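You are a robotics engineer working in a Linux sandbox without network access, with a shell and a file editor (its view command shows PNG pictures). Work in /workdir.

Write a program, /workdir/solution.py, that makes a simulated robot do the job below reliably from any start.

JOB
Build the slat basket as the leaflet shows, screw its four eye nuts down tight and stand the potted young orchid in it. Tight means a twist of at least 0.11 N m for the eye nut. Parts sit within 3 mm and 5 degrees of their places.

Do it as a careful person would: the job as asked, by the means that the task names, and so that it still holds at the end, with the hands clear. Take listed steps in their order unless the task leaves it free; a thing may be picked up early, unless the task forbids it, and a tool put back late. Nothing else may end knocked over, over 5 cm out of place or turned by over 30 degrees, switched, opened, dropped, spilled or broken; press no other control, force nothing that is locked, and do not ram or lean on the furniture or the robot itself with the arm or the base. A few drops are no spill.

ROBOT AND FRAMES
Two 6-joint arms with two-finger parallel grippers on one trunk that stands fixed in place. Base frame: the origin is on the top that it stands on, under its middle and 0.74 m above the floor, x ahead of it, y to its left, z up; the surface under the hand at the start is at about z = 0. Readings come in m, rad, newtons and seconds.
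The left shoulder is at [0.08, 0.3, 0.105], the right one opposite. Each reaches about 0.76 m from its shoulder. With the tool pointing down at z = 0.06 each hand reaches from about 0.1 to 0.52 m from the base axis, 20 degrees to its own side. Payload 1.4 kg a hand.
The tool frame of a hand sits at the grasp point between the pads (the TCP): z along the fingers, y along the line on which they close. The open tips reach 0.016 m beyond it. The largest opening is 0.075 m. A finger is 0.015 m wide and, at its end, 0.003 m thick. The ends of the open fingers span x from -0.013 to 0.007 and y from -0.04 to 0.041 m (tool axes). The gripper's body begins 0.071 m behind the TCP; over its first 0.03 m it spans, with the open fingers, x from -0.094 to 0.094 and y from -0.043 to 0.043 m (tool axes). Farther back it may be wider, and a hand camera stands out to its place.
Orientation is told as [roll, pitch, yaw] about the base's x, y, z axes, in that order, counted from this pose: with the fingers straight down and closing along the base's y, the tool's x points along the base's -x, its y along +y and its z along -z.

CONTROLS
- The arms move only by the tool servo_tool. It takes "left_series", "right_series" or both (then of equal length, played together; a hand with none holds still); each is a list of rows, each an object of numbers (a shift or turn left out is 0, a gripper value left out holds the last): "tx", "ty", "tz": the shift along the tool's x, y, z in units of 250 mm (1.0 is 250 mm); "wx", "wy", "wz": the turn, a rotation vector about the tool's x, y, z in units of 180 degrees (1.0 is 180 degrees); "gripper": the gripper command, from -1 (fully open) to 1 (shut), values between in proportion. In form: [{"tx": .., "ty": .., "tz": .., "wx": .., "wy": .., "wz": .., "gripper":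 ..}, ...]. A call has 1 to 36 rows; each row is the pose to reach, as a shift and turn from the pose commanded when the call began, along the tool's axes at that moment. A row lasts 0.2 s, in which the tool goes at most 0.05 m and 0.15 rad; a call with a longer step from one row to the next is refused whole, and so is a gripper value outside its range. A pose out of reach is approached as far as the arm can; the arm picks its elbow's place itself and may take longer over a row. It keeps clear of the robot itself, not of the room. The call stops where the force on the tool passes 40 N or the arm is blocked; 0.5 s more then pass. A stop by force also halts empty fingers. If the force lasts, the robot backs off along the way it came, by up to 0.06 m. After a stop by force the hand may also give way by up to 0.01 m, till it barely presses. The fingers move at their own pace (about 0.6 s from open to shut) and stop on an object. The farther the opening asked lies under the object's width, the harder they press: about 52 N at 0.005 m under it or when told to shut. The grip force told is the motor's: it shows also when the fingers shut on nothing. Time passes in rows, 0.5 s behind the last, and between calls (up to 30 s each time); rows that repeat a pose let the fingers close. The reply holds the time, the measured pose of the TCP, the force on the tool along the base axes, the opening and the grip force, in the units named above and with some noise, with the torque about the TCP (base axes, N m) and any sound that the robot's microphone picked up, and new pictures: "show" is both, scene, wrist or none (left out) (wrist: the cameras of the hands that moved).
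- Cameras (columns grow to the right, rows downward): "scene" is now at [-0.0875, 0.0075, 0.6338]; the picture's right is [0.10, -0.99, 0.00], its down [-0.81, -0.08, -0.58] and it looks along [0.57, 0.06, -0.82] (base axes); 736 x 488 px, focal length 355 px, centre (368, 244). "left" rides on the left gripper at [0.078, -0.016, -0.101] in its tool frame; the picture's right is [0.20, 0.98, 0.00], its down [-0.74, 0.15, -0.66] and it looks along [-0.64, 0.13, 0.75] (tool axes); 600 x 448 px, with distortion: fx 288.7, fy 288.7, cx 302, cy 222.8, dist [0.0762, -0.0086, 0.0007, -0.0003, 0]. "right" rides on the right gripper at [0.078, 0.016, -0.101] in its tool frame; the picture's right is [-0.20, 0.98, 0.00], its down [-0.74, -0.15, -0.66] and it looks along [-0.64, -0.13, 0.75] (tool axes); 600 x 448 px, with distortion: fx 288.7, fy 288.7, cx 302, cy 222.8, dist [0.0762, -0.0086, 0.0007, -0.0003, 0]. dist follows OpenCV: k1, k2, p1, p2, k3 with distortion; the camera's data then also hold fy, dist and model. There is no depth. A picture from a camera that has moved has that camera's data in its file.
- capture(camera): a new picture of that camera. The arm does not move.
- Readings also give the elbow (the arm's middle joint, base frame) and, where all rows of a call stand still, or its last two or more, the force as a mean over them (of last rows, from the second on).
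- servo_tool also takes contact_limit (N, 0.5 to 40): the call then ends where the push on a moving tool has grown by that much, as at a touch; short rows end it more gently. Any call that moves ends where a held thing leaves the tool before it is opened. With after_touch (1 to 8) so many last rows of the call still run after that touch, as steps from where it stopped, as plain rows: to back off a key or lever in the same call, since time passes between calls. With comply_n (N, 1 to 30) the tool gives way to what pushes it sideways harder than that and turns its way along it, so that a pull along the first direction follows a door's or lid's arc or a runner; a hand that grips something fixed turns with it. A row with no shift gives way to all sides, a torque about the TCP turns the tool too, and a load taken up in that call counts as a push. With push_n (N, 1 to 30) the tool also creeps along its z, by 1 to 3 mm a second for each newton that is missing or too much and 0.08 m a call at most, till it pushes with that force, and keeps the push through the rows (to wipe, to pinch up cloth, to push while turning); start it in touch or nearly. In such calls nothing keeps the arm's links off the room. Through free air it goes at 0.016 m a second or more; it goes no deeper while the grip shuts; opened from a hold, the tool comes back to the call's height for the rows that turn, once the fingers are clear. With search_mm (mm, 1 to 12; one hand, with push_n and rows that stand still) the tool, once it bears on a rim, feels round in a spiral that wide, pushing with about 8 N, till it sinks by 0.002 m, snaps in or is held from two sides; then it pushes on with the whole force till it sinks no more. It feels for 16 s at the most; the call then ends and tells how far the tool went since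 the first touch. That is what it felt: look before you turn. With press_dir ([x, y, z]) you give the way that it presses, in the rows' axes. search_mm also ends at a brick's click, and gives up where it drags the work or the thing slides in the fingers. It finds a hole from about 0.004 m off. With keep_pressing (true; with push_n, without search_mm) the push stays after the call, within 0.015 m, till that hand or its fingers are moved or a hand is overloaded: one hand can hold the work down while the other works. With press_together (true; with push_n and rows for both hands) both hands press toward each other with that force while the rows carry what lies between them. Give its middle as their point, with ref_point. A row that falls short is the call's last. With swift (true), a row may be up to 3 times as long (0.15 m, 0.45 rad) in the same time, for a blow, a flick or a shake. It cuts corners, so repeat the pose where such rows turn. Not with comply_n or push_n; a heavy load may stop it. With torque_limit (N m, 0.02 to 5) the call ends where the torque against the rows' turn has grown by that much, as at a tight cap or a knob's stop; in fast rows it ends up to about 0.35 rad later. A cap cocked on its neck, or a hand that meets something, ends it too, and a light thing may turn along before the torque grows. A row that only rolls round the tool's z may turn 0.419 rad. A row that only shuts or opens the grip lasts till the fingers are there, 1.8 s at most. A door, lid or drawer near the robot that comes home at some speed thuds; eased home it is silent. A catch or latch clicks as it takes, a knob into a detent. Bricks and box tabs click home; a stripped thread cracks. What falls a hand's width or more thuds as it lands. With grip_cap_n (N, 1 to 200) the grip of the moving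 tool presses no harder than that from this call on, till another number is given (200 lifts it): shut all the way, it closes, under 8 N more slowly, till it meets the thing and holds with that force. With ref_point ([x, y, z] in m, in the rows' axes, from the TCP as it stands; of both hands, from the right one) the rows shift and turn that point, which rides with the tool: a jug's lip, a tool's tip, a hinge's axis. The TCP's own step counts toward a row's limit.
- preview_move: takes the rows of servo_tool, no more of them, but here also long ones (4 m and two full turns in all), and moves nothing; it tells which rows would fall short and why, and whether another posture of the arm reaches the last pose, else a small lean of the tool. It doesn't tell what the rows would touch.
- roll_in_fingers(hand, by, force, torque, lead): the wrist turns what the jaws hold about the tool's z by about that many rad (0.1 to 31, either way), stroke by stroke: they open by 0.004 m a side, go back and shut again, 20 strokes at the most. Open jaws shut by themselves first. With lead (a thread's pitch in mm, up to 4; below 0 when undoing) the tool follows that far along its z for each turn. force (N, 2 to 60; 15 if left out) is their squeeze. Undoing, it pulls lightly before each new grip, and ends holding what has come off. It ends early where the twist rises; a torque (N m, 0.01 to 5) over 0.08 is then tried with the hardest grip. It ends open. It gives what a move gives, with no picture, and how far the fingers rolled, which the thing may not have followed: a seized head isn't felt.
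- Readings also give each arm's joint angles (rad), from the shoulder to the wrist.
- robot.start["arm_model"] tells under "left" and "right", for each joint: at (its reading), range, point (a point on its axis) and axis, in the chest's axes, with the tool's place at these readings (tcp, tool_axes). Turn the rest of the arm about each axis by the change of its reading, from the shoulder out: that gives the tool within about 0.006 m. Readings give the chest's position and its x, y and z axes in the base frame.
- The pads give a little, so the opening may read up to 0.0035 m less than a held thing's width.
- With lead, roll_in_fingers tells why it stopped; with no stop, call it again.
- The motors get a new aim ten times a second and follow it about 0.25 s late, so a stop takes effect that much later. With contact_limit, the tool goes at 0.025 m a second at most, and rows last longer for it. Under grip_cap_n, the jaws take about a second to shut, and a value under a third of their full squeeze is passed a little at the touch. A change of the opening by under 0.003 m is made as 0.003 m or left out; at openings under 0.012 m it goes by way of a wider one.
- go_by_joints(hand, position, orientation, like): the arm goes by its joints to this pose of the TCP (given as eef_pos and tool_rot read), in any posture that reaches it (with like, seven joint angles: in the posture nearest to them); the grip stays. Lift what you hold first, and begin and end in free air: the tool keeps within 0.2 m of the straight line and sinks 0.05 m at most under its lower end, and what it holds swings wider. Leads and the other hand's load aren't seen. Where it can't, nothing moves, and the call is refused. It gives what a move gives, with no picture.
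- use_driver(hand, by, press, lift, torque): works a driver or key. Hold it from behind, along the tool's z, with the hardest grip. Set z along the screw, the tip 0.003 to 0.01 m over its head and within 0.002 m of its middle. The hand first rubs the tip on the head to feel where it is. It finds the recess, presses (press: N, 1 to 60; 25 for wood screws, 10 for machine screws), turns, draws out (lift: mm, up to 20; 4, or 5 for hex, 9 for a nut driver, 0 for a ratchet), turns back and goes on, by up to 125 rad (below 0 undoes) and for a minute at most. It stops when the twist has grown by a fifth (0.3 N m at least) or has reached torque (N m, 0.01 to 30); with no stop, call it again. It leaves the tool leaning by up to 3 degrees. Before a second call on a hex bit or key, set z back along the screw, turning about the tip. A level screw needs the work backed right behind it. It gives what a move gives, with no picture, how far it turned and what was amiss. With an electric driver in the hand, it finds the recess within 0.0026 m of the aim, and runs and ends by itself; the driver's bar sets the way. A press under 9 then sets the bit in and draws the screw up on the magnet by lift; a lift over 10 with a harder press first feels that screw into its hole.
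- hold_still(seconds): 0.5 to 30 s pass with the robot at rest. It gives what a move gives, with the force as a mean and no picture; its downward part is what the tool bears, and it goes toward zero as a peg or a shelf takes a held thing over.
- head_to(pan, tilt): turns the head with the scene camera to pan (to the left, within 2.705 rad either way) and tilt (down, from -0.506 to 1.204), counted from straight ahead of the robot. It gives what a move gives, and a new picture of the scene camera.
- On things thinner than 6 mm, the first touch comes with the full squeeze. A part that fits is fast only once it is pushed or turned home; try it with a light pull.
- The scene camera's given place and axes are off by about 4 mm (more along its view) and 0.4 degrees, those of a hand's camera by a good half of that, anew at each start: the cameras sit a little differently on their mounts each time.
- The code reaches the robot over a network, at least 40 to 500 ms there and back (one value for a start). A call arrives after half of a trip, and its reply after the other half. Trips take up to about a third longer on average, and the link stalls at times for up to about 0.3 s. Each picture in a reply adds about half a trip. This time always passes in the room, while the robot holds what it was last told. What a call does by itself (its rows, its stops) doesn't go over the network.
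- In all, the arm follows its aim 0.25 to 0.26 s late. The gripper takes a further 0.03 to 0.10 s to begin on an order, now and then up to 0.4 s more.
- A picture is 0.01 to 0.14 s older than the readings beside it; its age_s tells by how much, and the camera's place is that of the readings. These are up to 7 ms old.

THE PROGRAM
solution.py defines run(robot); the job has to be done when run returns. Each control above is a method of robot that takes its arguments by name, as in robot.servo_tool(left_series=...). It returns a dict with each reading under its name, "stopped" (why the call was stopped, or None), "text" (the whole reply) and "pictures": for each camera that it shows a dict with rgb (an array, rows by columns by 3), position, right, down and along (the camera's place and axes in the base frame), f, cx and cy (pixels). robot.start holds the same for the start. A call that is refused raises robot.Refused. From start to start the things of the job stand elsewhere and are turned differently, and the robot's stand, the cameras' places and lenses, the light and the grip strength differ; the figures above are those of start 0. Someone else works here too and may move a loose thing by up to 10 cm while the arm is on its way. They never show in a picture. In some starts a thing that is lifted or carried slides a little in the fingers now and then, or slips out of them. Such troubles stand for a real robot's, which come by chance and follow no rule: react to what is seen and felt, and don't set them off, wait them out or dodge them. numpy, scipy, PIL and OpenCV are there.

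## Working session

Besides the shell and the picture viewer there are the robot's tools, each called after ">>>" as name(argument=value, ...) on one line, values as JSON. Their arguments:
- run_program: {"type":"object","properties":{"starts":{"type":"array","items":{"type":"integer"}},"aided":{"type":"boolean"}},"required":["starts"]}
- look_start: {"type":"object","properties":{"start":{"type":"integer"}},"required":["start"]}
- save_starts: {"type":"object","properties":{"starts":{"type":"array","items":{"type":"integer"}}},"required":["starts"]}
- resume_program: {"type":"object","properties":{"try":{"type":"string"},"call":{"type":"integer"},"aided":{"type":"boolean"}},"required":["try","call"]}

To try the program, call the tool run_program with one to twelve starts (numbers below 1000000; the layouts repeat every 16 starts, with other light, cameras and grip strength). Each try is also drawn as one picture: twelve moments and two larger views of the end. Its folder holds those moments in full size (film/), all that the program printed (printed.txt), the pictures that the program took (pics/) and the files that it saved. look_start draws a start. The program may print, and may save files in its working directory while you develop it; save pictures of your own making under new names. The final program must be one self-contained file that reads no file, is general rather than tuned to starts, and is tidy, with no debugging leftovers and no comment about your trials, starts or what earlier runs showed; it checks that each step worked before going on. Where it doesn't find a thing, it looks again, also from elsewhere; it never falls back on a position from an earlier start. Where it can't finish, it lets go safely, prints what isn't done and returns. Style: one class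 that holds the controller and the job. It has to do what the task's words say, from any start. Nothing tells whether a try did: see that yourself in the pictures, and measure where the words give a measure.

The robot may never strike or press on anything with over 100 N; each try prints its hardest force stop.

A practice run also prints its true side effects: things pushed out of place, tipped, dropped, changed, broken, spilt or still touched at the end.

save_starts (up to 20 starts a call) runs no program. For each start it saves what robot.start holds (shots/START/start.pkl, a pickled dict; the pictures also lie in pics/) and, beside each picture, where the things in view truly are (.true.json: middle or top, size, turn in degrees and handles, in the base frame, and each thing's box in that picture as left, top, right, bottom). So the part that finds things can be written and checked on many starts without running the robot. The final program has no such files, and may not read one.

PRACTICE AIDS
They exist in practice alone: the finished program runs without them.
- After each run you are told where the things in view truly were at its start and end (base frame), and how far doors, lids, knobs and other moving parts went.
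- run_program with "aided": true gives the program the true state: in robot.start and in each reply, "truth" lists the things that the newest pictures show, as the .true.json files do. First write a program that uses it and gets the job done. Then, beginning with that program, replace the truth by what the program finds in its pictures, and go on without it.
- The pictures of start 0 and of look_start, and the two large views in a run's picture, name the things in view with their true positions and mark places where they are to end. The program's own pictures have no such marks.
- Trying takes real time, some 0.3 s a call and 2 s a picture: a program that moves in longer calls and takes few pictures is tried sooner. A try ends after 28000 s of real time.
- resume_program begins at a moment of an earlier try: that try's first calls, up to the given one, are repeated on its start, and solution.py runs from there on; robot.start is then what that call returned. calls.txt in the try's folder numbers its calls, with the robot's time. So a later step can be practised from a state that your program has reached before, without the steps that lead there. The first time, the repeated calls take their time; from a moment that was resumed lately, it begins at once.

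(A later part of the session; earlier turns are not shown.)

>>> run_program(starts=[90,91,92,93,94,95], aided=true)

```text
start 90: the program ran to its end; ended at 89 s after 20 calls; force stops 0; side effects: none; picture: runs/050_start90/film.png
truly, at the start (base frame, m): slat basket floor middle [0.275, -0.061, 0.049], turned 8.0 degrees; dark slat middle [0.384, 0.208, 0.008], turned -98.0 degrees; dark slat middle [0.189, 0.128, 0.008], turned 92.0 degrees; pale slat middle [0.326, -0.306, 0.008], turned -176.0 degrees; pale slat middle [0.209, -0.318, 0.008], turned 94.0 degrees; dark slat middle [0.47, 0.087, 0.008], turned -103.0 degrees; dark slat middle [0.43, -0.059, 0.008], turned 145.0 degrees; pale slat middle [0.435, -0.352, 0.008], turned 87.0 degrees; pale slat middle [0.467, -0.204, 0.008], turned -120.0 degrees; potted young orchid middle [0.379, -0.505, 0.06], turned -162.0 degrees; eye nut middle [0.138, 0.03, 0.006], turned -162.0 degrees; eye nut middle [0.132, 0.177, 0.006], turned -75.0 degrees; eye nut middle [0.289, -0.198, 0.006], turned 94.0 degrees; eye nut middle [0.56, -0.298, 0.006], turned 109.0 degrees; blue mister middle [0.401, 0.362, 0.042], turned -90.0 degrees; blue mister middle [0.453, 0.362, 0.042], turned -90.0 degrees
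truly, at the end (base frame, m): slat basket floor middle [0.275, -0.061, 0.049], turned 8.0 degrees; dark slat middle [0.384, 0.208, 0.008], turned -98.0 degrees; dark slat middle [0.189, 0.128, 0.008], turned 92.0 degrees; pale slat middle [0.326, -0.306, 0.008], turned -176.0 degrees; pale slat middle [0.209, -0.318, 0.008], turned 94.0 degrees; dark slat middle [0.47, 0.087, 0.008], turned -103.0 degrees; dark slat middle [0.43, -0.059, 0.008], turned 145.0 degrees; pale slat middle [0.435, -0.352, 0.008], turned 87.0 degrees; pale slat middle [0.467, -0.204, 0.008], turned -120.0 degrees; potted young orchid middle [0.379, -0.505, 0.06], turned -162.0 degrees; eye nut middle [0.138, 0.03, 0.006], turned -162.0 degrees; eye nut middle [0.132, 0.177, 0.006], turned -75.0 degrees; eye nut middle [0.289, -0.198, 0.006], turned 94.0 degrees; eye nut middle [0.56, -0.298, 0.006], turned 109.0 degrees; blue mister middle [0.401, 0.362, 0.042], turned -90.0 degrees
calls 20 sim 89 real 168 left {'orchid': 1, 'dark slat': 4, 'pale slat': 4, 'nut': 4}
16 grasp: the dark slat is not in the fingers
20 survey: the basket is not to be seen
notes=tuple(out)
                                      ~~~~~~~~^^
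  File "/workdir/dev/tr.py", line 81, in g
    try: r=f(s,*a,**k)
           ~^^^^^^^^^^
  File "/workdir/dev/core.py", line 1149, in survey
    raise Setback('the basket is not to be seen')
core.Setback: the basket is not to be seen

start 91: the program ran to its end; ended at 488 s after 173 calls; force stops 0; side effects: none; picture: runs/050_start91/film.png
truly, at the start (base frame, m): slat basket floor middle [0.351, 0.044, 0.049], turned -92.0 degrees; dark slat middle [0.39, 0.325, 0.008], turned -61.0 degrees; dark slat middle [0.15, 0.296, 0.008], turned 109.0 degrees; pale slat middle [0.153, 0.038, 0.008], turned -22.0 degrees; pale slat middle [0.22, -0.208, 0.008], turned 91.0 degrees; dark slat middle [0.264, 0.32, 0.008], turned 93.0 degrees; dark slat middle [0.289, 0.212, 0.008], turned 171.0 degrees; pale slat middle [0.36, -0.155, 0.008], turned -118.0 degrees; pale slat middle [0.469, -0.269, 0.008], turned 83.0 degrees; potted young orchid middle [0.463, -0.113, 0.06], turned -154.0 degrees; eye nut middle [0.341, 0.156, 0.006], turned 119.0 degrees; eye nut middle [0.169, 0.125, 0.006], turned -35.0 degrees; eye nut middle [0.267, -0.148, 0.006], turned -99.0 degrees; eye nut middle [0.475, 0.107, 0.006], turned -160.0 degrees; blue mister middle [0.401, 0.462, 0.042], turned -90.0 degrees; blue mister middle [0.453, 0.462, 0.042], turned -90.0 degrees
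truly, at the end (base frame, m): slat basket floor middle [0.351, 0.044, 0.049], turned -92.0 degrees; dark slat middle [0.39, 0.325, 0.008], turned -61.0 degrees; dark slat middle [0.15, 0.296, 0.008], turned 109.0 degrees; pale slat middle [0.338, -0.336, 0.008], turned 7.0 degrees; pale slat middle [0.22, -0.208, 0.008], turned 91.0 degrees; dark slat middle [0.264, 0.32, 0.008], turned 93.0 degrees; dark slat middle [0.289, 0.212, 0.008], turned 171.0 degrees; pale slat middle [0.36, -0.155, 0.008], turned -118.0 degrees; pale slat middle [0.469, -0.269, 0.008], turned 83.0 degrees; potted young orchid middle [0.463, -0.113, 0.06], turned -154.0 degrees; eye nut middle [0.341, 0.156, 0.006], turned 119.0 degrees; eye nut middle [0.169, 0.125, 0.006], turned -35.0 degrees; eye nut middle [0.508, -0.375, 0.006], turned -43.0 degrees; eye nut middle [0.475, 0.107, 0.006], turned -160.0 degrees; slat basket leaflet middle [0.637, 0.035, 0.133], turned -91.0 degrees
calls 173 sim 488 real 587 left {'orchid': 1, 'dark slat': 4, 'pale slat': 4, 'nut': 4}
 r12:tilt90 r9:tilt0 r15:tilt90 r15:tilt158 r16:tilt90
prep FAIL Setback('the nut is not in the fingers')
nut at [ 0.26 -0.17] [the nut is not in the fingers] [the nut is not in the fingers] [the nut is not in the fingers] nut form3 g6 ok
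nut at [ 0.3  -0.18] nut form3 g0 ok

start 92: the program ran to its end; ended at 149 s after 44 calls; force stops 0; side effects: none; picture: runs/050_start92/film.png
truly, at the start (base frame, m): slat basket floor middle [0.356, 0.05, 0.049], turned -91.0 degrees; dark slat middle [0.224, 0.192, 0.008], turned 55.0 degrees; dark slat middle [0.197, 0.38, 0.008], turned -63.0 degrees; pale slat middle [0.339, -0.157, 0.008], turned -93.0 degrees; pale slat middle [0.485, 0.061, 0.008], turned -62.0 degrees; dark slat middle [0.416, 0.225, 0.008], turned -93.0 degrees; dark slat middle [0.473, 0.35, 0.008], turned 98.0 degrees; pale slat middle [0.246, -0.134, 0.008], turned -22.0 degrees; pale slat middle [0.465, -0.186, 0.008], turned -36.0 degrees; potted young orchid middle [0.269, -0.327, 0.06], turned -32.0 degrees; eye nut middle [0.37, 0.243, 0.006], turned -89.0 degrees; eye nut middle [0.248, 0.047, 0.006], turned -124.0 degrees; eye nut middle [0.272, -0.055, 0.006], turned 171.0 degrees; eye nut middle [0.477, -0.28, 0.006], turned 137.0 degrees; blue mister middle [0.401, 0.462, 0.042], turned -90.0 degrees; blue mister middle [0.453, 0.462, 0.042], turned -90.0 degrees
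truly, at the end (base frame, m): slat basket floor middle [0.356, 0.05, 0.049], turned -91.0 degrees; dark slat middle [0.224, 0.192, 0.008], turned 55.0 degrees; dark slat middle [0.197, 0.38, 0.008], turned -63.0 degrees; pale slat middle [0.339, -0.157, 0.008], turned -93.0 degrees; pale slat middle [0.485, 0.061, 0.008], turned -62.0 degrees; dark slat middle [0.416, 0.225, 0.008], turned -93.0 degrees; dark slat middle [0.473, 0.35, 0.008], turned 98.0 degrees; pale slat middle [0.513, -0.321, 0.008], turned 42.0 degrees; pale slat middle [0.465, -0.186, 0.008], turned -36.0 degrees; potted young orchid middle [0.269, -0.327, 0.06], turned -32.0 degrees; eye nut middle [0.37, 0.243, 0.006], turned -89.0 degrees; eye nut middle [0.248, 0.047, 0.006], turned -124.0 degrees; eye nut middle [0.272, -0.055, 0.006], turned 171.0 degrees; eye nut middle [0.477, -0.28, 0.006], turned 136.0 degrees
calls 44 sim 148 real 203 left {'orchid': 1, 'dark slat': 4, 'pale slat': 4, 'nut': 4}
42 take: the arm was stopped on its way
44 lay: the pale slat is not in the fingers
^^^^^^^^^^^^^^^^^^^^^^^^
  File "/workdir/dev/core.py", line 1001, in arrive
    self.check_load(hand)
    ~~~~~~~~~~~~~~~^^^^^^
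  File "/workdir/dev/core.py", line 1042, in check_load
    raise Setback(f'the {load.form.kind} is not in the fingers')
core.Setback: the pale slat is not in the fingers

start 93: the program ran to its end; ended at 453 s after 176 calls; force stops 0; side effects: none; picture: runs/050_start93/film.png
truly, at the start (base frame, m): slat basket floor middle [0.424, 0.04, 0.049], turned -148.0 degrees; dark slat middle [0.172, 0.07, 0.008], turned 167.0 degrees; dark slat middle [0.151, 0.208, 0.008], turned 118.0 degrees; pale slat middle [0.366, -0.09, 0.008], turned -7.0 degrees; pale slat middle [0.211, -0.061, 0.008], turned -39.0 degrees; dark slat middle [0.486, 0.233, 0.008], turned -114.0 degrees; dark slat middle [0.385, 0.233, 0.008], turned 94.0 degrees; pale slat middle [0.409, -0.233, 0.008], turned 68.0 degrees; pale slat middle [0.552, -0.259, 0.008], turned 170.0 degrees; potted young orchid middle [0.155, -0.215, 0.06], turned 84.0 degrees; eye nut middle [0.317, 0.303, 0.006], turned -37.0 degrees; eye nut middle [0.189, 0.347, 0.006], turned -15.0 degrees; eye nut middle [0.306, -0.21, 0.006], turned 109.0 degrees; eye nut middle [0.334, 0.182, 0.006], turned 158.0 degrees; blue mister middle [0.401, 0.462, 0.042], turned -90.0 degrees; blue mister middle [0.453, 0.462, 0.042], turned -90.0 degrees
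truly, at the end (base frame, m): slat basket floor middle [0.426, 0.038, 0.049], turned -148.0 degrees; dark slat middle [0.172, 0.07, 0.008], turned 167.0 degrees; dark slat middle [0.151, 0.208, 0.008], turned 118.0 degrees; pale slat middle [0.366, -0.09, 0.008], turned -7.0 degrees; pale slat middle [0.345, -0.433, 0.008], turned 158.0 degrees; dark slat middle [0.486, 0.233, 0.008], turned -114.0 degrees; dark slat middle [0.385, 0.233, 0.008], turned 94.0 degrees; pale slat middle [0.409, -0.233, 0.008], turned 68.0 degrees; pale slat middle [0.552, -0.259, 0.008], turned 170.0 degrees; potted young orchid middle [0.155, -0.215, 0.06], turned 84.0 degrees; eye nut middle [0.307, 0.299, 0.006], turned 30.0 degrees; eye nut middle [0.22, 0.531, 0.018], turned 52.0 degrees; eye nut middle [0.495, -0.334, 0.006], turned -101.0 degrees; eye nut middle [0.334, 0.182, 0.006], turned 158.0 degrees
calls 176 sim 453 real 543 left {'orchid': 1, 'dark slat': 4, 'pale slat': 4, 'nut': 4}
 r0:tilt0 r6:tilt90 r6:tilt180 r6:tilt90 r6:tilt0
nut at [0.38 0.1 ] [the nut is not in the fingers] nut form0 g0 ok
nut at [0.19 0.22] [the fingers met something at the nut] nut form8 g0 ok
prep FAIL Setback('the nut is not in the fingers')

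start 94: the program ran to its end; ended at 336 s after 137 calls; force stops 0; side effects: none; picture: runs/050_start94/film.png
truly, at the start (base frame, m): slat basket floor middle [0.325, -0.079, 0.049], turned -84.0 degrees; dark slat middle [0.389, 0.196, 0.008], turned 92.0 degrees; dark slat middle [0.163, 0.159, 0.008], turned 127.0 degrees; pale slat middle [0.332, -0.379, 0.008], turned 21.0 degrees; pale slat middle [0.35, -0.259, 0.008], turned -78.0 degrees; dark slat middle [0.351, 0.085, 0.008], turned 164.0 degrees; dark slat middle [0.456, 0.134, 0.008], turned 85.0 degrees; pale slat middle [0.505, -0.413, 0.008], turned -155.0 degrees; pale slat middle [0.489, -0.147, 0.008], turned -94.0 degrees; potted young orchid middle [0.171, -0.203, 0.06], turned 20.0 degrees; eye nut middle [0.176, -0.075, 0.006], turned -140.0 degrees; eye nut middle [0.441, 0.265, 0.006], turned -133.0 degrees; eye nut middle [0.51, -0.327, 0.006], turned 47.0 degrees; eye nut middle [0.267, -0.207, 0.006], turned 41.0 degrees; blue mister middle [0.401, 0.362, 0.042], turned -90.0 degrees; blue mister middle [0.453, 0.362, 0.042], turned -90.0 degrees
truly, at the end (base frame, m): slat basket floor middle [0.325, -0.079, 0.049], turned -84.0 degrees; dark slat middle [0.389, 0.196, 0.008], turned 92.0 degrees; dark slat middle [0.163, 0.159, 0.008], turned 127.0 degrees; pale slat middle [0.332, -0.379, 0.008], turned 21.0 degrees; pale slat middle [0.35, -0.259, 0.008], turned -78.0 degrees; dark slat middle [0.266, 0.535, 0.008], turned -68.0 degrees; dark slat middle [0.456, 0.134, 0.008], turned 85.0 degrees; pale slat middle [0.505, -0.413, 0.008], turned -155.0 degrees; pale slat middle [0.489, -0.147, 0.008], turned -94.0 degrees; potted young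 orchid middle [0.171, -0.203, 0.06], turned 20.0 degrees; eye nut middle [0.176, -0.075, 0.006], turned -140.0 degrees; eye nut middle [0.233, -0.165, 0.006], turned 126.0 degrees; eye nut middle [0.456, -0.532, 0.006], turned 91.0 degrees; eye nut middle [0.177, -0.436, 0.006], turned 61.0 degrees
calls 137 sim 336 real 414 left {'orchid': 1, 'dark slat': 4, 'pale slat': 4, 'nut': 4}
 l15:tilt90 l9:tilt146 FAIL the dark slat is not in the fingers
nut at [ 0.35 -0.41] nut form1 g0 [the nut is not in the fingers] lost
nut at [ 0.23 -0.18] nut form0 g9 ok
nut at [ 0.35 -0.35] nut form8 g0 ok

start 95: the program ran to its end; ended at 397 s after 152 calls; force stops 0; side effects: none; picture: runs/050_start95/film.png
truly, at the start (base frame, m): slat basket floor middle [0.37, 0.007, 0.049], turned -91.0 degrees; dark slat middle [0.158, 0.049, 0.008], turned 180.0 degrees; dark slat middle [0.252, 0.152, 0.008], turned 140.0 degrees; pale slat middle [0.355, -0.384, 0.008], turned 124.0 degrees; pale slat middle [0.488, -0.08, 0.008], turned 78.0 degrees; dark slat middle [0.525, 0.267, 0.008], turned 74.0 degrees; dark slat middle [0.398, 0.16, 0.008], turned -125.0 degrees; pale slat middle [0.434, -0.305, 0.008], turned -93.0 degrees; pale slat middle [0.506, -0.284, 0.008], turned -89.0 degrees; potted young orchid middle [0.262, -0.241, 0.06], turned 98.0 degrees; eye nut middle [0.096, 0.174, 0.006], turned -157.0 degrees; eye nut middle [0.143, -0.063, 0.006], turned 63.0 degrees; eye nut middle [0.211, -0.127, 0.006], turned -156.0 degrees; eye nut middle [0.36, -0.186, 0.006], turned 22.0 degrees; blue mister middle [0.401, 0.362, 0.042], turned -90.0 degrees; blue mister middle [0.453, 0.362, 0.042], turned -90.0 degrees
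truly, at the end (base frame, m): slat basket floor middle [0.37, 0.007, 0.049], turned -91.0 degrees; dark slat middle [0.232, 0.482, 0.008], turned -126.0 degrees; dark slat middle [0.252, 0.152, 0.008], turned 140.0 degrees; pale slat middle [0.355, -0.384, 0.008], turned 124.0 degrees; pale slat middle [0.488, -0.08, 0.008], turned 78.0 degrees; dark slat middle [0.525, 0.267, 0.008], turned 74.0 degrees; dark slat middle [0.398, 0.16, 0.008], turned -125.0 degrees; pale slat middle [0.434, -0.305, 0.008], turned -93.0 degrees; pale slat middle [0.506, -0.284, 0.008], turned -89.0 degrees; potted young orchid middle [0.262, -0.241, 0.06], turned 98.0 degrees; eye nut middle [0.106, 0.164, 0.006], turned 132.0 degrees; eye nut middle [0.069, 0.548, 0.006], turned 86.0 degrees; eye nut middle [0.211, -0.127, 0.006], turned -156.0 degrees; eye nut middle [0.455, -0.458, 0.006], turned -31.0 degrees; slat basket leaflet middle [0.638, -0.062, 0.133], turned -91.0 degrees
calls 152 sim 397 real 473 left {'orchid': 1, 'dark slat': 4, 'pale slat': 4, 'nut': 4}
 l12:tilt90 l9:tilt0 l9:tilt90 l9:tilt0 l17:tilt90
nut at [0.18 0.46] nut form8 g27 ok
prep FAIL Setback('the nut is not in the fingers')
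nut at [ 0.4  -0.32] nut form2 g0 ok
```

```bash
cd /workdir; ls src; wc -l src/*; cat tmp/x_hook.py | head -80; cat runs/050_start90/out.txt | head -60
```

```text
_head.py
a_geometry.py
a_kit.py
b_vision.py
m_arm.py
n_world.py
o_plan.py
p_job.py
    62 src/_head.py
   245 src/a_geometry.py
   194 src/a_kit.py
   332 src/b_vision.py
   201 src/m_arm.py
   219 src/n_world.py
   214 src/o_plan.py
   412 src/p_job.py
  1879 total
import sys; sys.path.insert(0,'/workdir/dev')
def run(robot):
    from tr import T, go, FORMS, Setback, HANDS, grounded, inv, np, place, norm, flat, closeness, BLOCKED, raised
    class X(T):
        force=False
        def turned_over(s,v,t): return False if s.force else super().turned_over(v,t)
        def tru(s,part,h):
            s.travel(h,raised(s.tool(h),0.03),look=True); return s.true_near(part.form.kind,part.pose)[5:]
        def build(s):
            s.survey(); s.chosen_site=s.basket.pose; s.sited=True; out=[]
            rng=np.random.default_rng(int(abs(s.basket.pose[0,3])*1e5))
            slats=sorted([p for p in s.parts if 'slat' in p.form.kind],key=lambda p:norm(p.pose[:2,3]-(0.3,0)))
            p=slats[0]; txt=''
            for k in range(5):
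                try:
                    side=FORMS[p.form.kind][1]; foot=grounded(p.pose); p.form,p.pose=side,foot@side.rest; s.force=True
                    h=s.pick_up(lambda:[p]); g=p.grip; s.put_down(h); s.force=False
                    txt+=' %s%d%s:%s'%(h[0],g,'' if side.fit[g] else '*',s.tru(p,h).split()[-1])
                except Setback as e:
                    s.force=False; txt+=' FAIL '+str(e); break
            out.append(txt); s.empty_hands(); s.survey(); s.notes=tuple(out)
            lying=FORMS['nut'][1]; kin=lying.kin; full=list(kin)
            for k in range(3):
                try:
                    kin[:]=full[1:]
                    nuts=[p for p in s.parts if p.form.kin is kin]; p=nuts[int(rng.integers(len(nuts)))]
                    h=s.pick_up(lambda:[p]); p=s.arms[h].load; kin[:]=full
                    field=s.field(); feet=flat(*rng.uniform((0.05,-0.45,0),(0.5,0.55,2*np.pi),(20000,3)).T); poses=feet@lying.rest
                    poses=poses[(closeness(place(poses,np.vstack(lying.shape.pieces)),field)<30)&(closeness(place(poses,np.vstack(lying.shape.pieces)),field)>0.5)]
                    poses=poses[s.rate(h,poses@inv(p.held),0.014,field)<20][:300]
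                    poses=poses[s.grip_costs(lying,poses,field).min((0,2))>BLOCKED]
                    pose=next(q for q in poses[:20] if s.clears_body(h,q@inv(p.held),0.003))
                    s.lay(h,pose); p.form,p.pose=lying,pose; s.parts.append(p); where=pose[:2,3].round(2); txt='nut at %s'%where
                    for t in range(4):
                        try:
                            s.survey(); near=[q for q in s.parts if q.form.kind=='nut' and norm(q.pose[:2,3]-where)<0.05]
                            if not near: txt+=' lost'; break
                            h=s.pick_up(lambda:near); q=s.arms[h].load; txt+=' %s form%d g%d'%(q.form.kind,[q.form is f for f in full+[q.form]].index(True),q.grip); s.put_down(h); txt+=' ok'; break
                        except Setback as e: txt+=' [%s]'%e; s.empty_hands()
                    out.append(txt)
                except (Setback,StopIteration) as e:
                    kin[:]=full; out.append('prep FAIL %r'%e); s.empty_hands(); s.survey()
                s.notes=tuple(out)
    go(robot,780,cls=X)
   0    0.0 > survey
   0    0.0  > park left
   1    3.8   . L 12  (311.6,299.5,494.9 y-179 t85) F [-0.4, 0.6, 0.8] Tz 0.01 w 0.0751 
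   1    3.8  > park right
   2    7.0   . R 12  (311.6,-300.6,492.8 y-177 t85) F [-0.6, 1.2, 1.4] Tz 0.0 w 0.0751 
   3    8.5  > find_basket view
   3    8.5  < find_basket False cpu 2.8
   4   12.9  > find_basket view
   4   12.9  < find_basket True cpu 1.0
   4   12.9  parts ['orchid(382.0,-509.3,0.0 y0 t0)1.80', 'dark slat(192.6,126.5,7.5 y92 t0)1.81', 'dark slat(387.3,205.8,7.5 y81 t0)1.71', 'dark slat(433.4,-61.8,7.5 y144 t0)1.65', 'dark slat(472.9,84.2,7.5 y76 t0)1.61', 'pale slat(327.7,-308.1,7.5 y4 t0)1.92', 'pale slat(210.4,-319.3,7.5 y94 t0)1.91', 'pale slat(470.2,-206.5,7.5 y60 t0)1.82', 'pale slat(436.7,-354.4,7.5 y86 t0)1.72', 'nut~(547.0,-303.8,10.1 y100 t77)1.97', 'nut~(276.2,-199.6,10.1 y90 t77)1.92', 'nut~(146.9,13.3,10.1 y-160 t77)1.92', 'nut~(153.3,179.7,10.1 y-80 t77)1.89'] missing [0, 0, 0, 0]
   4   12.9 > choose_grip [dark slat~(433.4,-61.8,8.0 y144 t90)]
   4   12.9  > park left
   5   12.9 < choose_grip [right dark slat~(433.4,-61.8,8.0 y144 t90) 0] cpu 0.1
   5   12.9 > calibrate right
   5   12.9  > park left
   6   46.7  . R 13  (296.7,-71.4,145.9 y150 t20) F [-1.7, -0.3, -1.9] Tz 0.02 w 0.0751 
   6   46.7  sight floor n412 e0.83 c0.92 s3.7(274.2,-49.6,7.3 y-170 t2) moved [-3.7 12.2  7.3] TRUE d(-0.8,11.4) z49.0 yaw8 tilt0
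   6   46.7  > park left
   7   50.5  . R 10  (222.3,-83.5,145.6 y-158 t39) F [0.4, 0.1, 0.2] Tz 0.0 w 0.0751 
   7   50.5  sight floor n475 e0.85 c0.83 s2.2(271.5,-58.5,0.9 y-173 t0) moved [-0.1 -2.1  0.9] TRUE d(-3.5,2.5) z49.0 yaw8 tilt0
   7   50.5  > park left
   8   54.6  . R 13  (312.9,-110.2,144.8 y-55 t26) F [-1.4, -0.3, -0.5] Tz -0.04 w 0.0751 
   8   54.6  sight floor n427 e0.89 c0.84 s3.5(277.9,-63.7,-0.7 y-172 t0) moved [ 8.4 -4.5 -0.7] TRUE d(2.9,-2.7) z49.0 yaw8 tilt0
   8   54.6  > park left
   9   58.8  . R 13  (237.9,-105.8,146.1 y-132 t26) F [-0.2, 0.0, 0.5] Tz 0.0 w 0.0751 
   9   58.8  sight floor n521 e0.84 c0.86 s3.8(272.4,-61.3,2.8 y-173 t1) moved [ 3.1 -0.7  2.8] TRUE d(-2.6,-0.3) z49.0 yaw8 tilt0
   9   58.8  > park left
  10   61.5  . R 7  (297.5,-54.2,145.5 y-158 t20) F [0.0, -0.7, -1.8] Tz 0.0 w 0.0751 
  10   61.5  sight floor n337 e0.86 c0.90 s0.9(268.6,-59.5,0.9 y-172 t0) moved [-1.1  0.5  0.9] TRUE d(-6.4,1.5) z49.0 yaw8 tilt0
  10   61.5 > choose_grip [dark slat~(433.4,-61.8,8.0 y144 t90)]
  10   61.5  > park left
  11   61.5 < choose_grip [right dark slat~(433.4,-61.8,8.0 y144 t90) 17] cpu 0.0
  11   61.5 > take right dark slat~(433.4,-61.8,8.0 y144 t90) 17
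  11   61.5  > park left
  12   65.4  . R 12  (429.1,-61.5,62.5 y144 t12) F [1.2, -0.4, -0.2] Tz 0.0 w 0.0359 
  12   65.4  sight dark slat n44 e1.00 c1.00 s7.1(426.8,-59.1,11.8 y144 t90) moved [-6.6  2.6  3.8] TRUE d(-3.2,-0.1) z8.0 yaw145 tilt0
  12   65.4  > grasp right dark slat~(426.8,-59.1,11.8 y144 t90) 17
  13   67.1   . R 3  (422.7,-58.9,43.6 y144 t12) F [2.1, 0.5, 0.1] Tz 0.0 w 0.0359 
  13   67.1   > lower right (423.2,-59.1,31.7 y144 t12) 0 0.1200 8
  14   68.4    . R 3 {'contact_limit': 8} (423.2,-59.3,33.0 y144 t13) F [0.9, 0.2, -0.6] Tz 0.02 w 0.0359 
  14   68.4   < lower 0.0013 cpu 0.0
  15   71.5   . R 3 {'grip_cap_n': 15} (423.8,-59.1,33.4 y144 t13) F [-0.6, 0.0, 0.2] Tz -0.02 w 0.0004 
  16   73.1   . R 3  (423.8,-59.1,33.4 y144 t13) F [-0.3, 0.1, 0.2] Tz -0.04 w 0.0366 
  16   73.1   !! Setback the dark slat is not in the fingers
  16   73.1 > survey
  16   73.1  > park left
  16   73.1  > park right
  17   76.6   . R 14  (320.6,-303.2,493.2 y-180 t85) F [-0.8, -0.1, -0.5] Tz 0.03 w 0.0366 
  18   78.0  > find_basket view
  18   78.0  < find_basket False cpu 4.5
  19   84.1  > find_basket view
  19   84.1  < find_basket False cpu 2.8
  20   88.7  > find_basket view
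  20   88.7  < find_basket False cpu 4.0
  20   88.7  !! Setback the basket is not to be seen
Traceback (most recent call last):
  File "/workdir/dev/tr.py", line 101, in go
    try: s.build()
         ~~~~~~~^^
  File "solution.py", line 21, in build
```

```bash
cd /workdir; cat src/_head.py; cat src/p_job.py
```

```text
"""Build the slat basket, screw its eye nuts down and stand the orchid in it."""
import itertools
from types import SimpleNamespace

import cv2
import numpy as np
from numpy.linalg import inv, norm
from scipy.optimize import least_squares
from scipy.spatial.transform import Rotation

# The kit, in metres.
LENGTH, WIDTH, LAYER = 0.134, 0.016, 0.015
SPAN, ROD_TOP, FLOOR_TOP, STACK_TOP = 0.104, 0.097, 0.03, 0.09
RODS = np.array([(-1, -1), (-1, 1), (1, 1), (1, -1)]) * SPAN / 2
COLLAR, COLLAR_HEIGHT = 0.0173, 0.0083
EYE_HEIGHT, EYE_RADIUS, EYE_WIRE = 0.0226, 0.01055, 0.00245
POT_FOOT, POT_MOUTH, POT_RIM = 0.022, 0.025, 0.027
POT_WALL, POT_HEIGHT, ORCHID_HEIGHT = 0.062, 0.074, 0.12
NOTHING, PALE, DARK, BRASS, GREEN, ANY = range(6)

EYE = np.eye(3)
UP = EYE[2]
DOWN = np.diag([-1.0, 1.0, -1.0])  # the tool pointing down and closing along y
BALL = np.array(list(itertools.product((-0.7, 0.7), repeat=3)) + [*EYE, *-EYE])
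SKIN = 0.0002  # shapes hide what lies this far inside their surface
EDGE_NOISE = 0.6  # pixels
SURE, LIKELY = 1.6, 1.3  # the least merit, out of 2, of a part that is found anew, and of what is expected

# Maps of the table top, seen from above.
CELL = 0.004
GRID = np.stack(np.meshgrid(np.arange(-0.3, 0.9, CELL), np.arange(-0.9, 0.9, CELL), [0.0], indexing='ij'), -1)[:, :, 0]
MARGINS = {0.003: 60, 0.01: 7, 0.024: 1}  # the cost of coming this close to something

# The hands, in the tool's frame: what they hide from their camera, and what they may bump with.
HANDS = ('left', 'right')
WIDEST, TIP = 0.075, 0.0165
FINGER = np.array([(0.006, 0, TIP), (0.006, 0.003, TIP), (-0.003, 0, TIP), (-0.003, 0.003, TIP),
                   (0.007, 0.006, -0.012), (-0.03, 0, -0.014), (0.007, 0.025, -0.05), (0.007, 0.025, -0.075),
                   (0.007, 0, -0.075), (-0.07, 0, -0.055), (-0.07, 0.025, -0.06), (-0.07, 0, -0.075)])
RAIL = np.array(list(itertools.product((-0.08, 0.007), (-0.05, 0.05), (-0.062, -0.1))))
FINGER_EDGES = np.vstack([np.linspace((-0.008, 0.002, TIP), (-0.096, 0.012, -0.0527), 7),
                          np.linspace((0.008, 0.002, TIP), (0.008, 0.02, -0.0527), 4)])
PALM = np.array([*itertools.product((-0.096, -0.045, 0.01), (-0.05, 0, 0.05), (-0.066,)),
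                 *itertools.product((0.07, 0.1015), (-0.03, 0, 0.03), (-0.1085,)),
                 (0.04, 0, -0.1), (0.115, 0, -0.135), (-0.096, 0, -0.11), (-0.096, 0, -0.18), (0.01, 0, -0.18)])
PARKED = np.array([0, -0.5, 1.25, 0.9, 0, 0])

# How far an arm may be from its readings: joint zeros, sag, camera mount (standard deviations),
# and the play of its joints from one pose to the next.
ERROR_SIZES = np.r_[[0.02] * 3, [0.04] * 3, [0.03] * 4, [0.004] * 3, [0.0016] * 3]
PLAY = np.array([0.0025, 0.001, 0.001, 0.002, 0.002, 0.002])

BLOCKED = 45  # a cost from which on something is hit
DETOUR = 6  # the cost of setting a part down on the way to grip it anew
PATIENCE = 14  # so many steps in a row may bring the job no further
STIFFNESS = 4000  # N for each m that the aim lies beyond what the tool touches, at most
PUSH = 26  # N with which a hand bears on a nut
SEATED, TIGHT = 0.13, 0.2  # twists in N m as read: from which a nut is down, and up to which it is turned on


class Setback(Exception):
    """A step went wrong; the program looks round anew and tries again."""
    # ------------------------------------------------------------ picking up and putting down

    def take(self, hand, thing, grip):
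        """Grip a thing and lift it a little. False if it doesn't lie as it was thought to."""
        form = thing.form
        hold, side, yaw = form.grips[grip], 0.009, 0.1
        self.travel(hand, raised(thing.pose @ hold, form.hovers[0]), form.opening, look=True)
        for hover in form.hovers[1:] + form.hovers[-1:] * 3:
            view, expected = self.look(hand), thing.pose
            fit = self.sight(view, thing, side, yaw)
            if not fit:
                hidden = form.kind == 'nut' and self.share_in_view(view, thing) < 0.5
                if hidden and self.idle % 2:  # other grips have shown no more of it
                    break
                self.arms[hand].shunned.append(thing.pose @ hold)
                if not hidden:
                    self.find_again(view, thing)
                return False
            thing.pose, side, yaw = fit.pose, 0.002, 0.03
            if self.turned_over(view, thing) or apart(fit.pose, expected) > 0.03:
                return False
            miss = offset(self.tool(hand), raised(thing.pose @ hold, hover))
            if norm(miss[3:]) < 0.01 and norm(miss[:3]) < 0.15:
                break
            self.move(hand, raised(thing.pose @ hold, hover), look=True)
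        self.grasp(hand, thing, grip)
        self.move(hand, raised(thing.pose @ hold, min(form.hovers[0], 0.035)), look=True)
        self.sight_load(self.look(hand))
        return True

    def grasp(self, hand, thing, grip):
        """From just above a thing, grip it."""
        arm, form = self.arms[hand], thing.form
        goal = thing.pose @ form.grips[grip]
        self.move(hand, raised(goal, 0.013))
        self.settle(hand, raised(goal, 0.013), 0.0012, 2)
        gap = self.lower(hand, goal, 0.003, 0.05, 3) if form.touch else self.lower(hand, goal, 0, 0.12, 8)
        if gap > (0.006 if form.touch else 0.004):
            arm.shunned.append(goal)
            raise Setback(f'the fingers met something at the {form.kind}')
        self.set_opening(hand, 0, grip_cap_n=form.squeeze)
        if form.width < 0.009 < self.opening(hand):  # the fingers have caught a nut's collar
            self.set_opening(hand, form.opening)
            self.glide(hand, raised(self.tool(hand), 0.004), 0.12)
            self.set_opening(hand, 0)
            thing.pose = raised(thing.pose, 0.004)
        self.forget(thing)
        arm.load, thing.grip, lying = thing, grip, inv(self.tool(hand)) @ thing.pose
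        thing.held = thing.taken = gripped(form, lying)
        thing.play = np.hypot(form.play, offset(thing.taken, lying) * [0.4, 0, 0.4, 0, 0, 0])  # it may square up only in part
        self.check_load(hand)

    def turned_over(self, view, thing):
        """Whether a nut's outline or a slat's holes show that it rests in another form than was
        thought; it is then noted so."""
        kind, foot, form = thing.form.kind, grounded(thing.pose @ inv(thing.form.rest)), thing.form
        if kind == 'nut':
            found = identify(view, FORMS[kind], foot)
            if found.merit > SURE:
                form, foot = found.form, found.pose @ inv(found.form.rest)
        elif 'slat' in kind and holes_show(view, thing.pose) is not None:
            form = FORMS[kind][int(holes_show(view, thing.pose) < 0.35)]
        if form.kin is thing.form.kin:
            return False
        thing.form, thing.pose = form, foot @ form.rest
        return True

    def find_again(self, view, thing):
        """Look for a part, which isn't where it was expected, in the rest of the hand's view."""
        count = len(self.parts)
        if thing is not self.basket:
            self.forget(thing)
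            self.hide_robot(view)
            self.find_parts(view)
        self.dismiss(thing)
        if thing is self.basket or len(self.parts) < count:
            raise Setback(f'the {thing.form.kind} is not where it was seen')

    def pick_up(self, choices):
        """Take up the easiest of the things that a function lists, and tell with which hand."""
        for _ in range(6):
            if not choices():
                raise Setback('a part is not to be found')
            hand, thing, grip = self.choose_grip(choices())
            if not self.arms[hand].calibrated:
                self.calibrate(hand)
            elif self.take(hand, thing, grip):
                return hand
        raise Setback('a part could not be picked up')

    def lay(self, hand, pose):
        """Set the load down on the table in this pose and let it go."""
        load = self.arms[hand].load
        self.travel(hand, raised(pose @ inv(load.held), 0.03), look=True)
        self.sight_load(self.look(hand))
        goal = pose @ inv(load.held)
        self.move(hand, raised(goal, 0.017))
        if self.lower(hand, goal, 0.008, 0.05, 3) > 0.012 + 0.002 * self.idle:
            self.arms[hand].shunned.append(goal)
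            raise Setback(f'something lies under the {load.form.kind}')
        if abs(goal[2, 1]) < 0.7:
            return self.let_go(hand, load.form.opening)
        self.let_go(hand, load.form.width + 0.006)  # one finger is under the load, and has to be drawn out level
        self.glide(hand, frame(EYE, 0.002 * UP - 0.02 * unit(goal[:3, 2] * [1, 1, 0])) @ self.tool(hand), 0.15)

    def let_go(self, hand, opening):
        self.check_load(hand)
        self.set_opening(hand, opening)
        self.arms[hand].load = None

    def put_down(self, hand):
        """Put the load where it is out of the way and easy to go on with."""
        part = self.arms[hand].load
        form, foot, release = self.choose_spot(hand)
        self.lay(hand, release)
        part.form, part.pose = form, foot @ form.rest
        if part is not self.basket:
            self.parts.append(part)

    # ------------------------------------------------------------ the steps of the job

    def set_up_floor(self):
        """Clear a site that both arms reach and stand the basket's floor on it."""
        basket = self.basket
        if self.site is None:
            self.chosen_site = self.choose_site()
        turned = abs(wrap(yaw_of(self.site) - yaw_of(basket.pose), np.pi))
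        if self.in_the_way(self.site):
            self.put_down(self.pick_up(lambda: self.in_the_way(self.site)))
        elif apart(self.site, basket.pose) < 0.012 and turned < 0.15:
            self.sited = True
        else:
            hand = self.pick_up(lambda: [basket])
            way = self.choose_way(hand, 'floor')
            if not way:
                return self.put_down(hand)
            self.lay(hand, self.site @ way[1])
            basket.pose = self.site @ way[1]
            for arm in self.arms.values():
                arm.calibrated = False
            self.calibrate(hand)

    def add(self, kind):
        """Bring a part into the basket, or a step nearer to that."""
        def choices():
            hindrances = self.in_the_way(self.site) if 'slat' in kind and self.idle < PATIENCE / 3 else []
            return hindrances or [part for part in self.parts if part.form.kind == kind]

        hand = self.pick_up(choices)
        way = self.choose_way(hand, kind)
        if not way:
            return self.put_down(hand)
        {'nut': self.mount_nut, 'orchid': self.stand_orchid}.get(kind, self.thread_slat)(hand, *way)

    def note(self, kind, count=1):
        """Note that the basket has gained a part, or lost one."""
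        self.unused[kind] -= count
        self.basket.shape = basket_shape(self.basket.seats, self.basket.nuts)

    def sight_basket(self, view, doubt):
        """The basket's pose as a hand's view shows it, likely within this distance of its known one."""
        fit = self.sight(view, self.basket, doubt, 10 * doubt)
        if not fit or merit(fit) < LIKELY + 0.2:
            fit = max(filter(None, (fit, self.sight(view, self.basket, 0.015, 0.2))), key=merit, default=None)
        if not fit:
            raise Setback('the basket is not where it was seen')
        self.basket.pose = grounded(fit.pose)
        return fit.pose

    def compare(self, hand, doubt=0.002):
        """Find the load and the basket in the hand's view. Tells the basket's pose as seen, and the load's in its frame."""
        view = self.look(hand)
        self.sight_load(view)
        basket = self.sight_basket(view, doubt)
        return basket, inv(basket) @ view.tool @ self.arms[hand].load.held

    def bring_over(self, hand, pose, within=0.002):
        """Carry the load to a pose in the basket's frame, and tell the basket's pose as seen from there."""
        load = self.arms[hand].load
        self.travel(hand, self.basket.pose @ raised(pose, 0.004) @ inv(load.held), look=True)
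        for doubt in (0.006, 0.002, 0.002):
            basket, found = self.compare(hand, doubt)
            miss = offset(found, pose)
            if norm(miss[3:5]) < within and norm(miss[:3]) < 0.03:
                break
            self.move(hand, basket @ pose @ inv(load.held), look=True)
        return basket

    def onto_rods(self, hand, pose, holes, entered, tries):
        """Lower the load, which has holes in its underside, onto the rods' tips until they have entered
        to under a height. Its pose (in the basket's frame) has these holes on the table. Each new try
        makes up for the misses so far and goes a little to another side. Tells the basket's pose, or
        None if they don't enter."""
        arm, bias = self.arms[hand], np.zeros(2)
        basket = self.bring_over(hand, raised(pose, ROD_TOP + 0.007))
        for attempt in range(tries):
            aside = bias + 0.0006 * np.sqrt(max(attempt - 1, 0)) * about(2, 2.4 * attempt)[:2, 0]
            goal = basket @ flat(*aside) @ pose @ inv(arm.load.held)
            self.settle(hand, raised(goal, ROD_TOP + 0.003), 0.0005, 3)
            self.press(hand, raised(goal, ROD_TOP - 0.009))
            basket, found = self.compare(hand)
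            misses = place(found, holes) - place(pose, holes)
            if misses[:, 2].max() < entered and norm(misses[:, :2], axis=1).max() < 0.0025:
                return basket
            bias = np.clip((bias + aside - misses[:, :2].mean(0)) / 2, -0.002, 0.002)
            self.glide(hand, raised(self.tool(hand), max(ROD_TOP + 0.005 - misses[:, 2].min(), 0.006)), 0.2)
        return None

    def thread_slat(self, hand, seat, pose):
        """Slide the held slat down two rods into its seat."""
        load, holes = self.arms[hand].load, np.array([(-SPAN, 0, -LAYER), (SPAN, 0, -LAYER)]) / 2
        basket = self.onto_rods(hand, raised(pose, LAYER / 2 - pose[2, 3]), holes, ROD_TOP - 0.004, 8)
        if basket is None:
            raise Setback('the slat does not go onto the rods')
        gap = self.lower(hand, basket @ pose @ inv(load.held), 0, 0.2, 10)
        if gap > 0.004:
            raise Setback('the slat sticks on the rods')
        self.let_go(hand, 0.03)
        self.basket.seats.append(seat)
        self.note(load.form.kind)

    def mount_nut(self, hand, rod, pose):
        """Set the held nut on a rod's tip and screw it down."""
        pose = grounded(pose)
        for _ in range(3):
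            self.gauge(hand, flat(-0.018 * np.sign(pose[0, 3]), 0, 0, STACK_TOP) @ pose)
            if self.onto_rods(hand, pose, np.zeros((1, 3)), ROD_TOP - 0.001, 3) is not None:
                self.basket.nuts.append(rod)
                self.note('nut')
                return self.screw(hand, 0.0)
        raise Setback('the nut does not go onto its rod')

    def gauge(self, hand, pose):
        """Stand the held nut on a top slat. A picture tells only on which ray it lies; its height there tells where."""
        arm, nut = self.arms[hand], self.arms[hand].load
        basket = self.bring_over(hand, raised(pose, 0.014), 0.004)
        self.press(hand, basket @ raised(pose, -0.008) @ inv(nut.held))
        basket, found = self.compare(hand)
        eye = place(found @ inv(nut.held), arm.mount[:3, 3])
        ray = found[:3, 3] - eye
        if abs(found[2, 3] - STACK_TOP) < 0.011:
            nut.held = nut.taken = nut.held @ inv(found) @ frame(found[:3, :3], eye + ray * (STACK_TOP - eye[2]) / ray[2])
        self.glide(hand, raised(self.tool(hand), 0.014), 0.2)

    def screw(self, hand, angle):
        """Turn the held nut, which is this far into a half turn, down until it is tight. While it turns
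        the hand bears on it, slanting toward the basket's middle, or the basket would turn along."""
        arm, nut = self.arms[hand], self.arms[hand].load
        axis = self.tool(hand) @ nut.held
        axis = flat(*axis[:2, 3], yaw_of(axis) + angle, axis[2, 3])
        wanted = PUSH * (UP - 0.15 * unit((self.basket.pose - axis)[:3, 3] * [1, 1, 0]))
        sinks = np.array([-0.005 * UP, 0 * UP])  # of the aim: a fixed part, and one that turns with the hand
        arm.load, self.basket.loose, stops = None, True, 0

        def sweep(end, step=1.0, sunk=False):
            angles = np.linspace(angle, end, 2 + int(abs(end - angle) / step))
            shifts = frame(EYE, sunk * (sinks[0] + about(2, -angles) @ sinks[1]))
            tools = shifts @ axis @ flat(0, 0, -angles) @ inv(nut.held)
            return self.motor_poses(hand, inverse(arm, tools)[0])

        def bear(end, step=1.0, **limit):
            """Turn on to an angle with the aim sunk, and learn from the force how to sink it. Tells the twist."""
            nonlocal angle
            rows = sweep(end, step, True)
            if self.servo(hand, [arm.aim] + rows + rows[-1:], 0, swift=True, **limit):
                angle, miss = end, np.clip((self.reply[hand + '_force'] - wanted) / STIFFNESS, -0.003, 0.003) / 2
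                sinks[:] = np.clip(sinks + [miss, about(2, angle) @ miss], (-0.005, -0.005, -0.011), 0.005)
            else:
                angle += wrap(yaw_of(axis) - yaw_of(self.tool(hand) @ nut.held) - angle)
                sinks[:] *= 1 if self.twisted() else 0.7
            if abs(self.opening(hand) - nut.form.width) > 0.002:
                raise Setback('the fingers missed the eye of the nut')
            return self.reply[hand + '_wrist_torque'][2]

        def lean():
            for _ in range(3):
                bear(angle)
                if norm(self.reply[hand + '_force'] - wanted) < 0.25 * PUSH:
                    return

        def wring():
            """Turn on in small steps. Tells the twist that is reached, as a mean of two readings."""
            lean()
            twists = [bear(angle + 0.11, 0.04)]
            while len(twists) < 2 or len(twists) < 4 and np.mean(twists[-2:]) < TIGHT:
                twists.append(bear(angle + 0.11, 0.04))
            return np.mean(sorted(twists)[-2:])

        for _ in range(24):
            lean()
            bear(np.pi, 0.25, torque_limit=SEATED)
            stops = stops + 1 if self.twisted() else 0
            tight = stops > 0 and wring() > SEATED / stops
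            if tight or angle > np.pi - 0.3:
                self.servo(hand, sweep(angle) + ([] if tight else sweep(angle - np.pi, 0.42)), 0.038, after=1, swift=True)
                angle -= np.pi
            if tight:
                self.basket.loose = False
                return self.survey()  # the basket may have turned along
        raise Setback('the nut does not come tight')

    def twisted(self):
        """Whether the last move was ended by its limit on the torque."""
        return 'torque' in (self.reply['stopped'] or '')

    def resume_nut(self):
        """Grip the last nut, which was let go before it was tight, and go on screwing it down."""
        basket, form = self.basket, FORMS['nut'][0]
        ways = np.array([poses for _, poses in ways_in('nut', [], set(range(4)) - {basket.nuts[-1]})])
        costs = [self.way_costs(hand, form.holds[:1], basket.pose @ ways, 0.038, self.field(self.parts))[0] for hand in HANDS]
        side, way = np.unravel_index(np.argmin(costs), np.shape(costs))
        hand, start = HANDS[side], raised(ways[way, 1], -0.005)
        self.calibrate(hand)
        self.travel(hand, raised(basket.pose @ start @ form.grips[0], 0.03), 0.038, look=True)
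        view = self.look(hand)
        start = self.sight_basket(view, 0.006) @ start
        fits = [locate(view, form.shape, start @ flat(0, 0, -angle), spread(0.02, 0.15, 0.001, 0.002))
                for angle in np.arange(12) * np.pi / 12]
        fit = max(filter(None, fits), key=merit, default=None)
        if not fit or merit(fit) < (SURE + LIKELY) / 2:
            basket.nuts, basket.loose = basket.nuts[:-1], False
            self.note('nut', -1)
            raise Setback('the nut has come off its rod')
        angle = (yaw_of(start) - yaw_of(fit.pose)) % np.pi
        pose = flat(*fit.pose[:2, 3], yaw_of(start) - angle, fit.pose[2, 3])
        self.grasp(hand, SimpleNamespace(form=form, shape=form.shape, pose=pose), 0)
        self.screw(hand, angle)

    def stand_orchid(self, hand, _, pose):
        """Lower the held pot onto the middle of the basket's floor. It counts as a loose part until it is seen there."""
        pot = self.arms[hand].load
        goal = self.bring_over(hand, raised(pose, 0.1)) @ pose @ inv(pot.held)
        for _ in range(5):
            self.move(hand, raised(goal, 0.008))
            self.settle(hand, raised(goal, 0.006), 0.0005, 3)
            if self.lower(hand, goal, 0.005, 0.04, 3) > 0.006:
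                raise Setback('something lies under the orchid')
            misses = self.off_middle(self.look(hand), pot)
            if not misses or norm(misses[0]) < 0.0011:
                break
            goal = flat(*-0.7 * misses[0]) @ goal
        self.let_go(hand, 0.068)
        pot.pose = raised(grounded(self.tool(hand) @ pot.held), FLOOR_TOP)
        self.parts.append(pot)
        misses = []
        for height in (0.03, 0.045, 0.06):
            self.move(hand, raised(goal, height), look=True)
            misses += self.off_middle(self.look(hand), pot)
        if misses and norm(np.median(misses, axis=0)) < 0.0018 + 0.0003 * self.idle:
            self.note('orchid')

    def off_middle(self, view, pot):
        """How far from the middle of the basket's floor the pot stands, in a list that is empty if the view doesn't tell."""
        basket = self.sight(view, self.basket, 0.002, 0.02)
        fit = basket and locate(view, pot.shape, basket.pose @ flat(0, 0, 0, FLOOR_TOP), spread(0.004, 0.001, 0.003, 0.0005),
                                [(self.basket.shape, basket.pose)])
        return [(fit.pose - basket.pose @ flat(0, 0, 0, FLOOR_TOP))[:2, 3]] if fit else []

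    # ------------------------------------------------------------ the whole job

    def next_step(self):
        """What has to be done next, as a method with its arguments."""
        if not self.sited:
            return self.set_up_floor,
        if self.basket.loose:
            return self.resume_nut,
        if len(self.basket.seats) < 8:
            return self.add, layer_kind(len(self.basket.seats) // 2)
        return self.add, 'nut' if self.unused['nut'] else 'orchid'

    def empty_hands(self):
        for hand, arm in self.arms.items():
            if arm.load:
                self.put_down(hand)
            elif self.opening(hand) < FLOOR.opening:
                self.set_opening(hand, FLOOR.opening)

    def finish(self):
        """Let go of everything and take the arms out of the way."""
        self.empty_hands()
        for hand in HANDS:
            self.park(hand)

    def attempt(self, action, *arguments):
        """Do something, and tell whether it went well."""
        try:
            action(*arguments)
        except (Setback, self.robot.Refused, ValueError, cv2.error) as trouble:
            print(f'Setback: {trouble}.')
            return False
        return True

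    def undone(self):
        """What is left to do, in words."""
        return [f'{count} x {kind} to put in' for kind, count in self.unused.items() if count] + [
            'a nut to screw tight'] * self.basket.loose

    def build(self):
        """Take step after step, and look round anew after each setback."""
        well = False
        while self.undone() and self.idle < PATIENCE:
            before = self.sited, self.undone()
            well = (well or self.attempt(self.empty_hands) and self.attempt(self.survey)) and self.attempt(*self.next_step())
            self.idle = self.idle + 1 if before == (self.sited, self.undone()) else 0
        if not any(self.attempt(self.finish) for _ in range(3)):
            for hand in HANDS:
                self.attempt(self.set_opening, hand, WIDEST)
        print(f"Not done: {', '.join(self.undone())}." if self.undone() else 'The basket is built and the orchid stands in it.')


def run(robot):
    BasketBuilder(robot).build()
```

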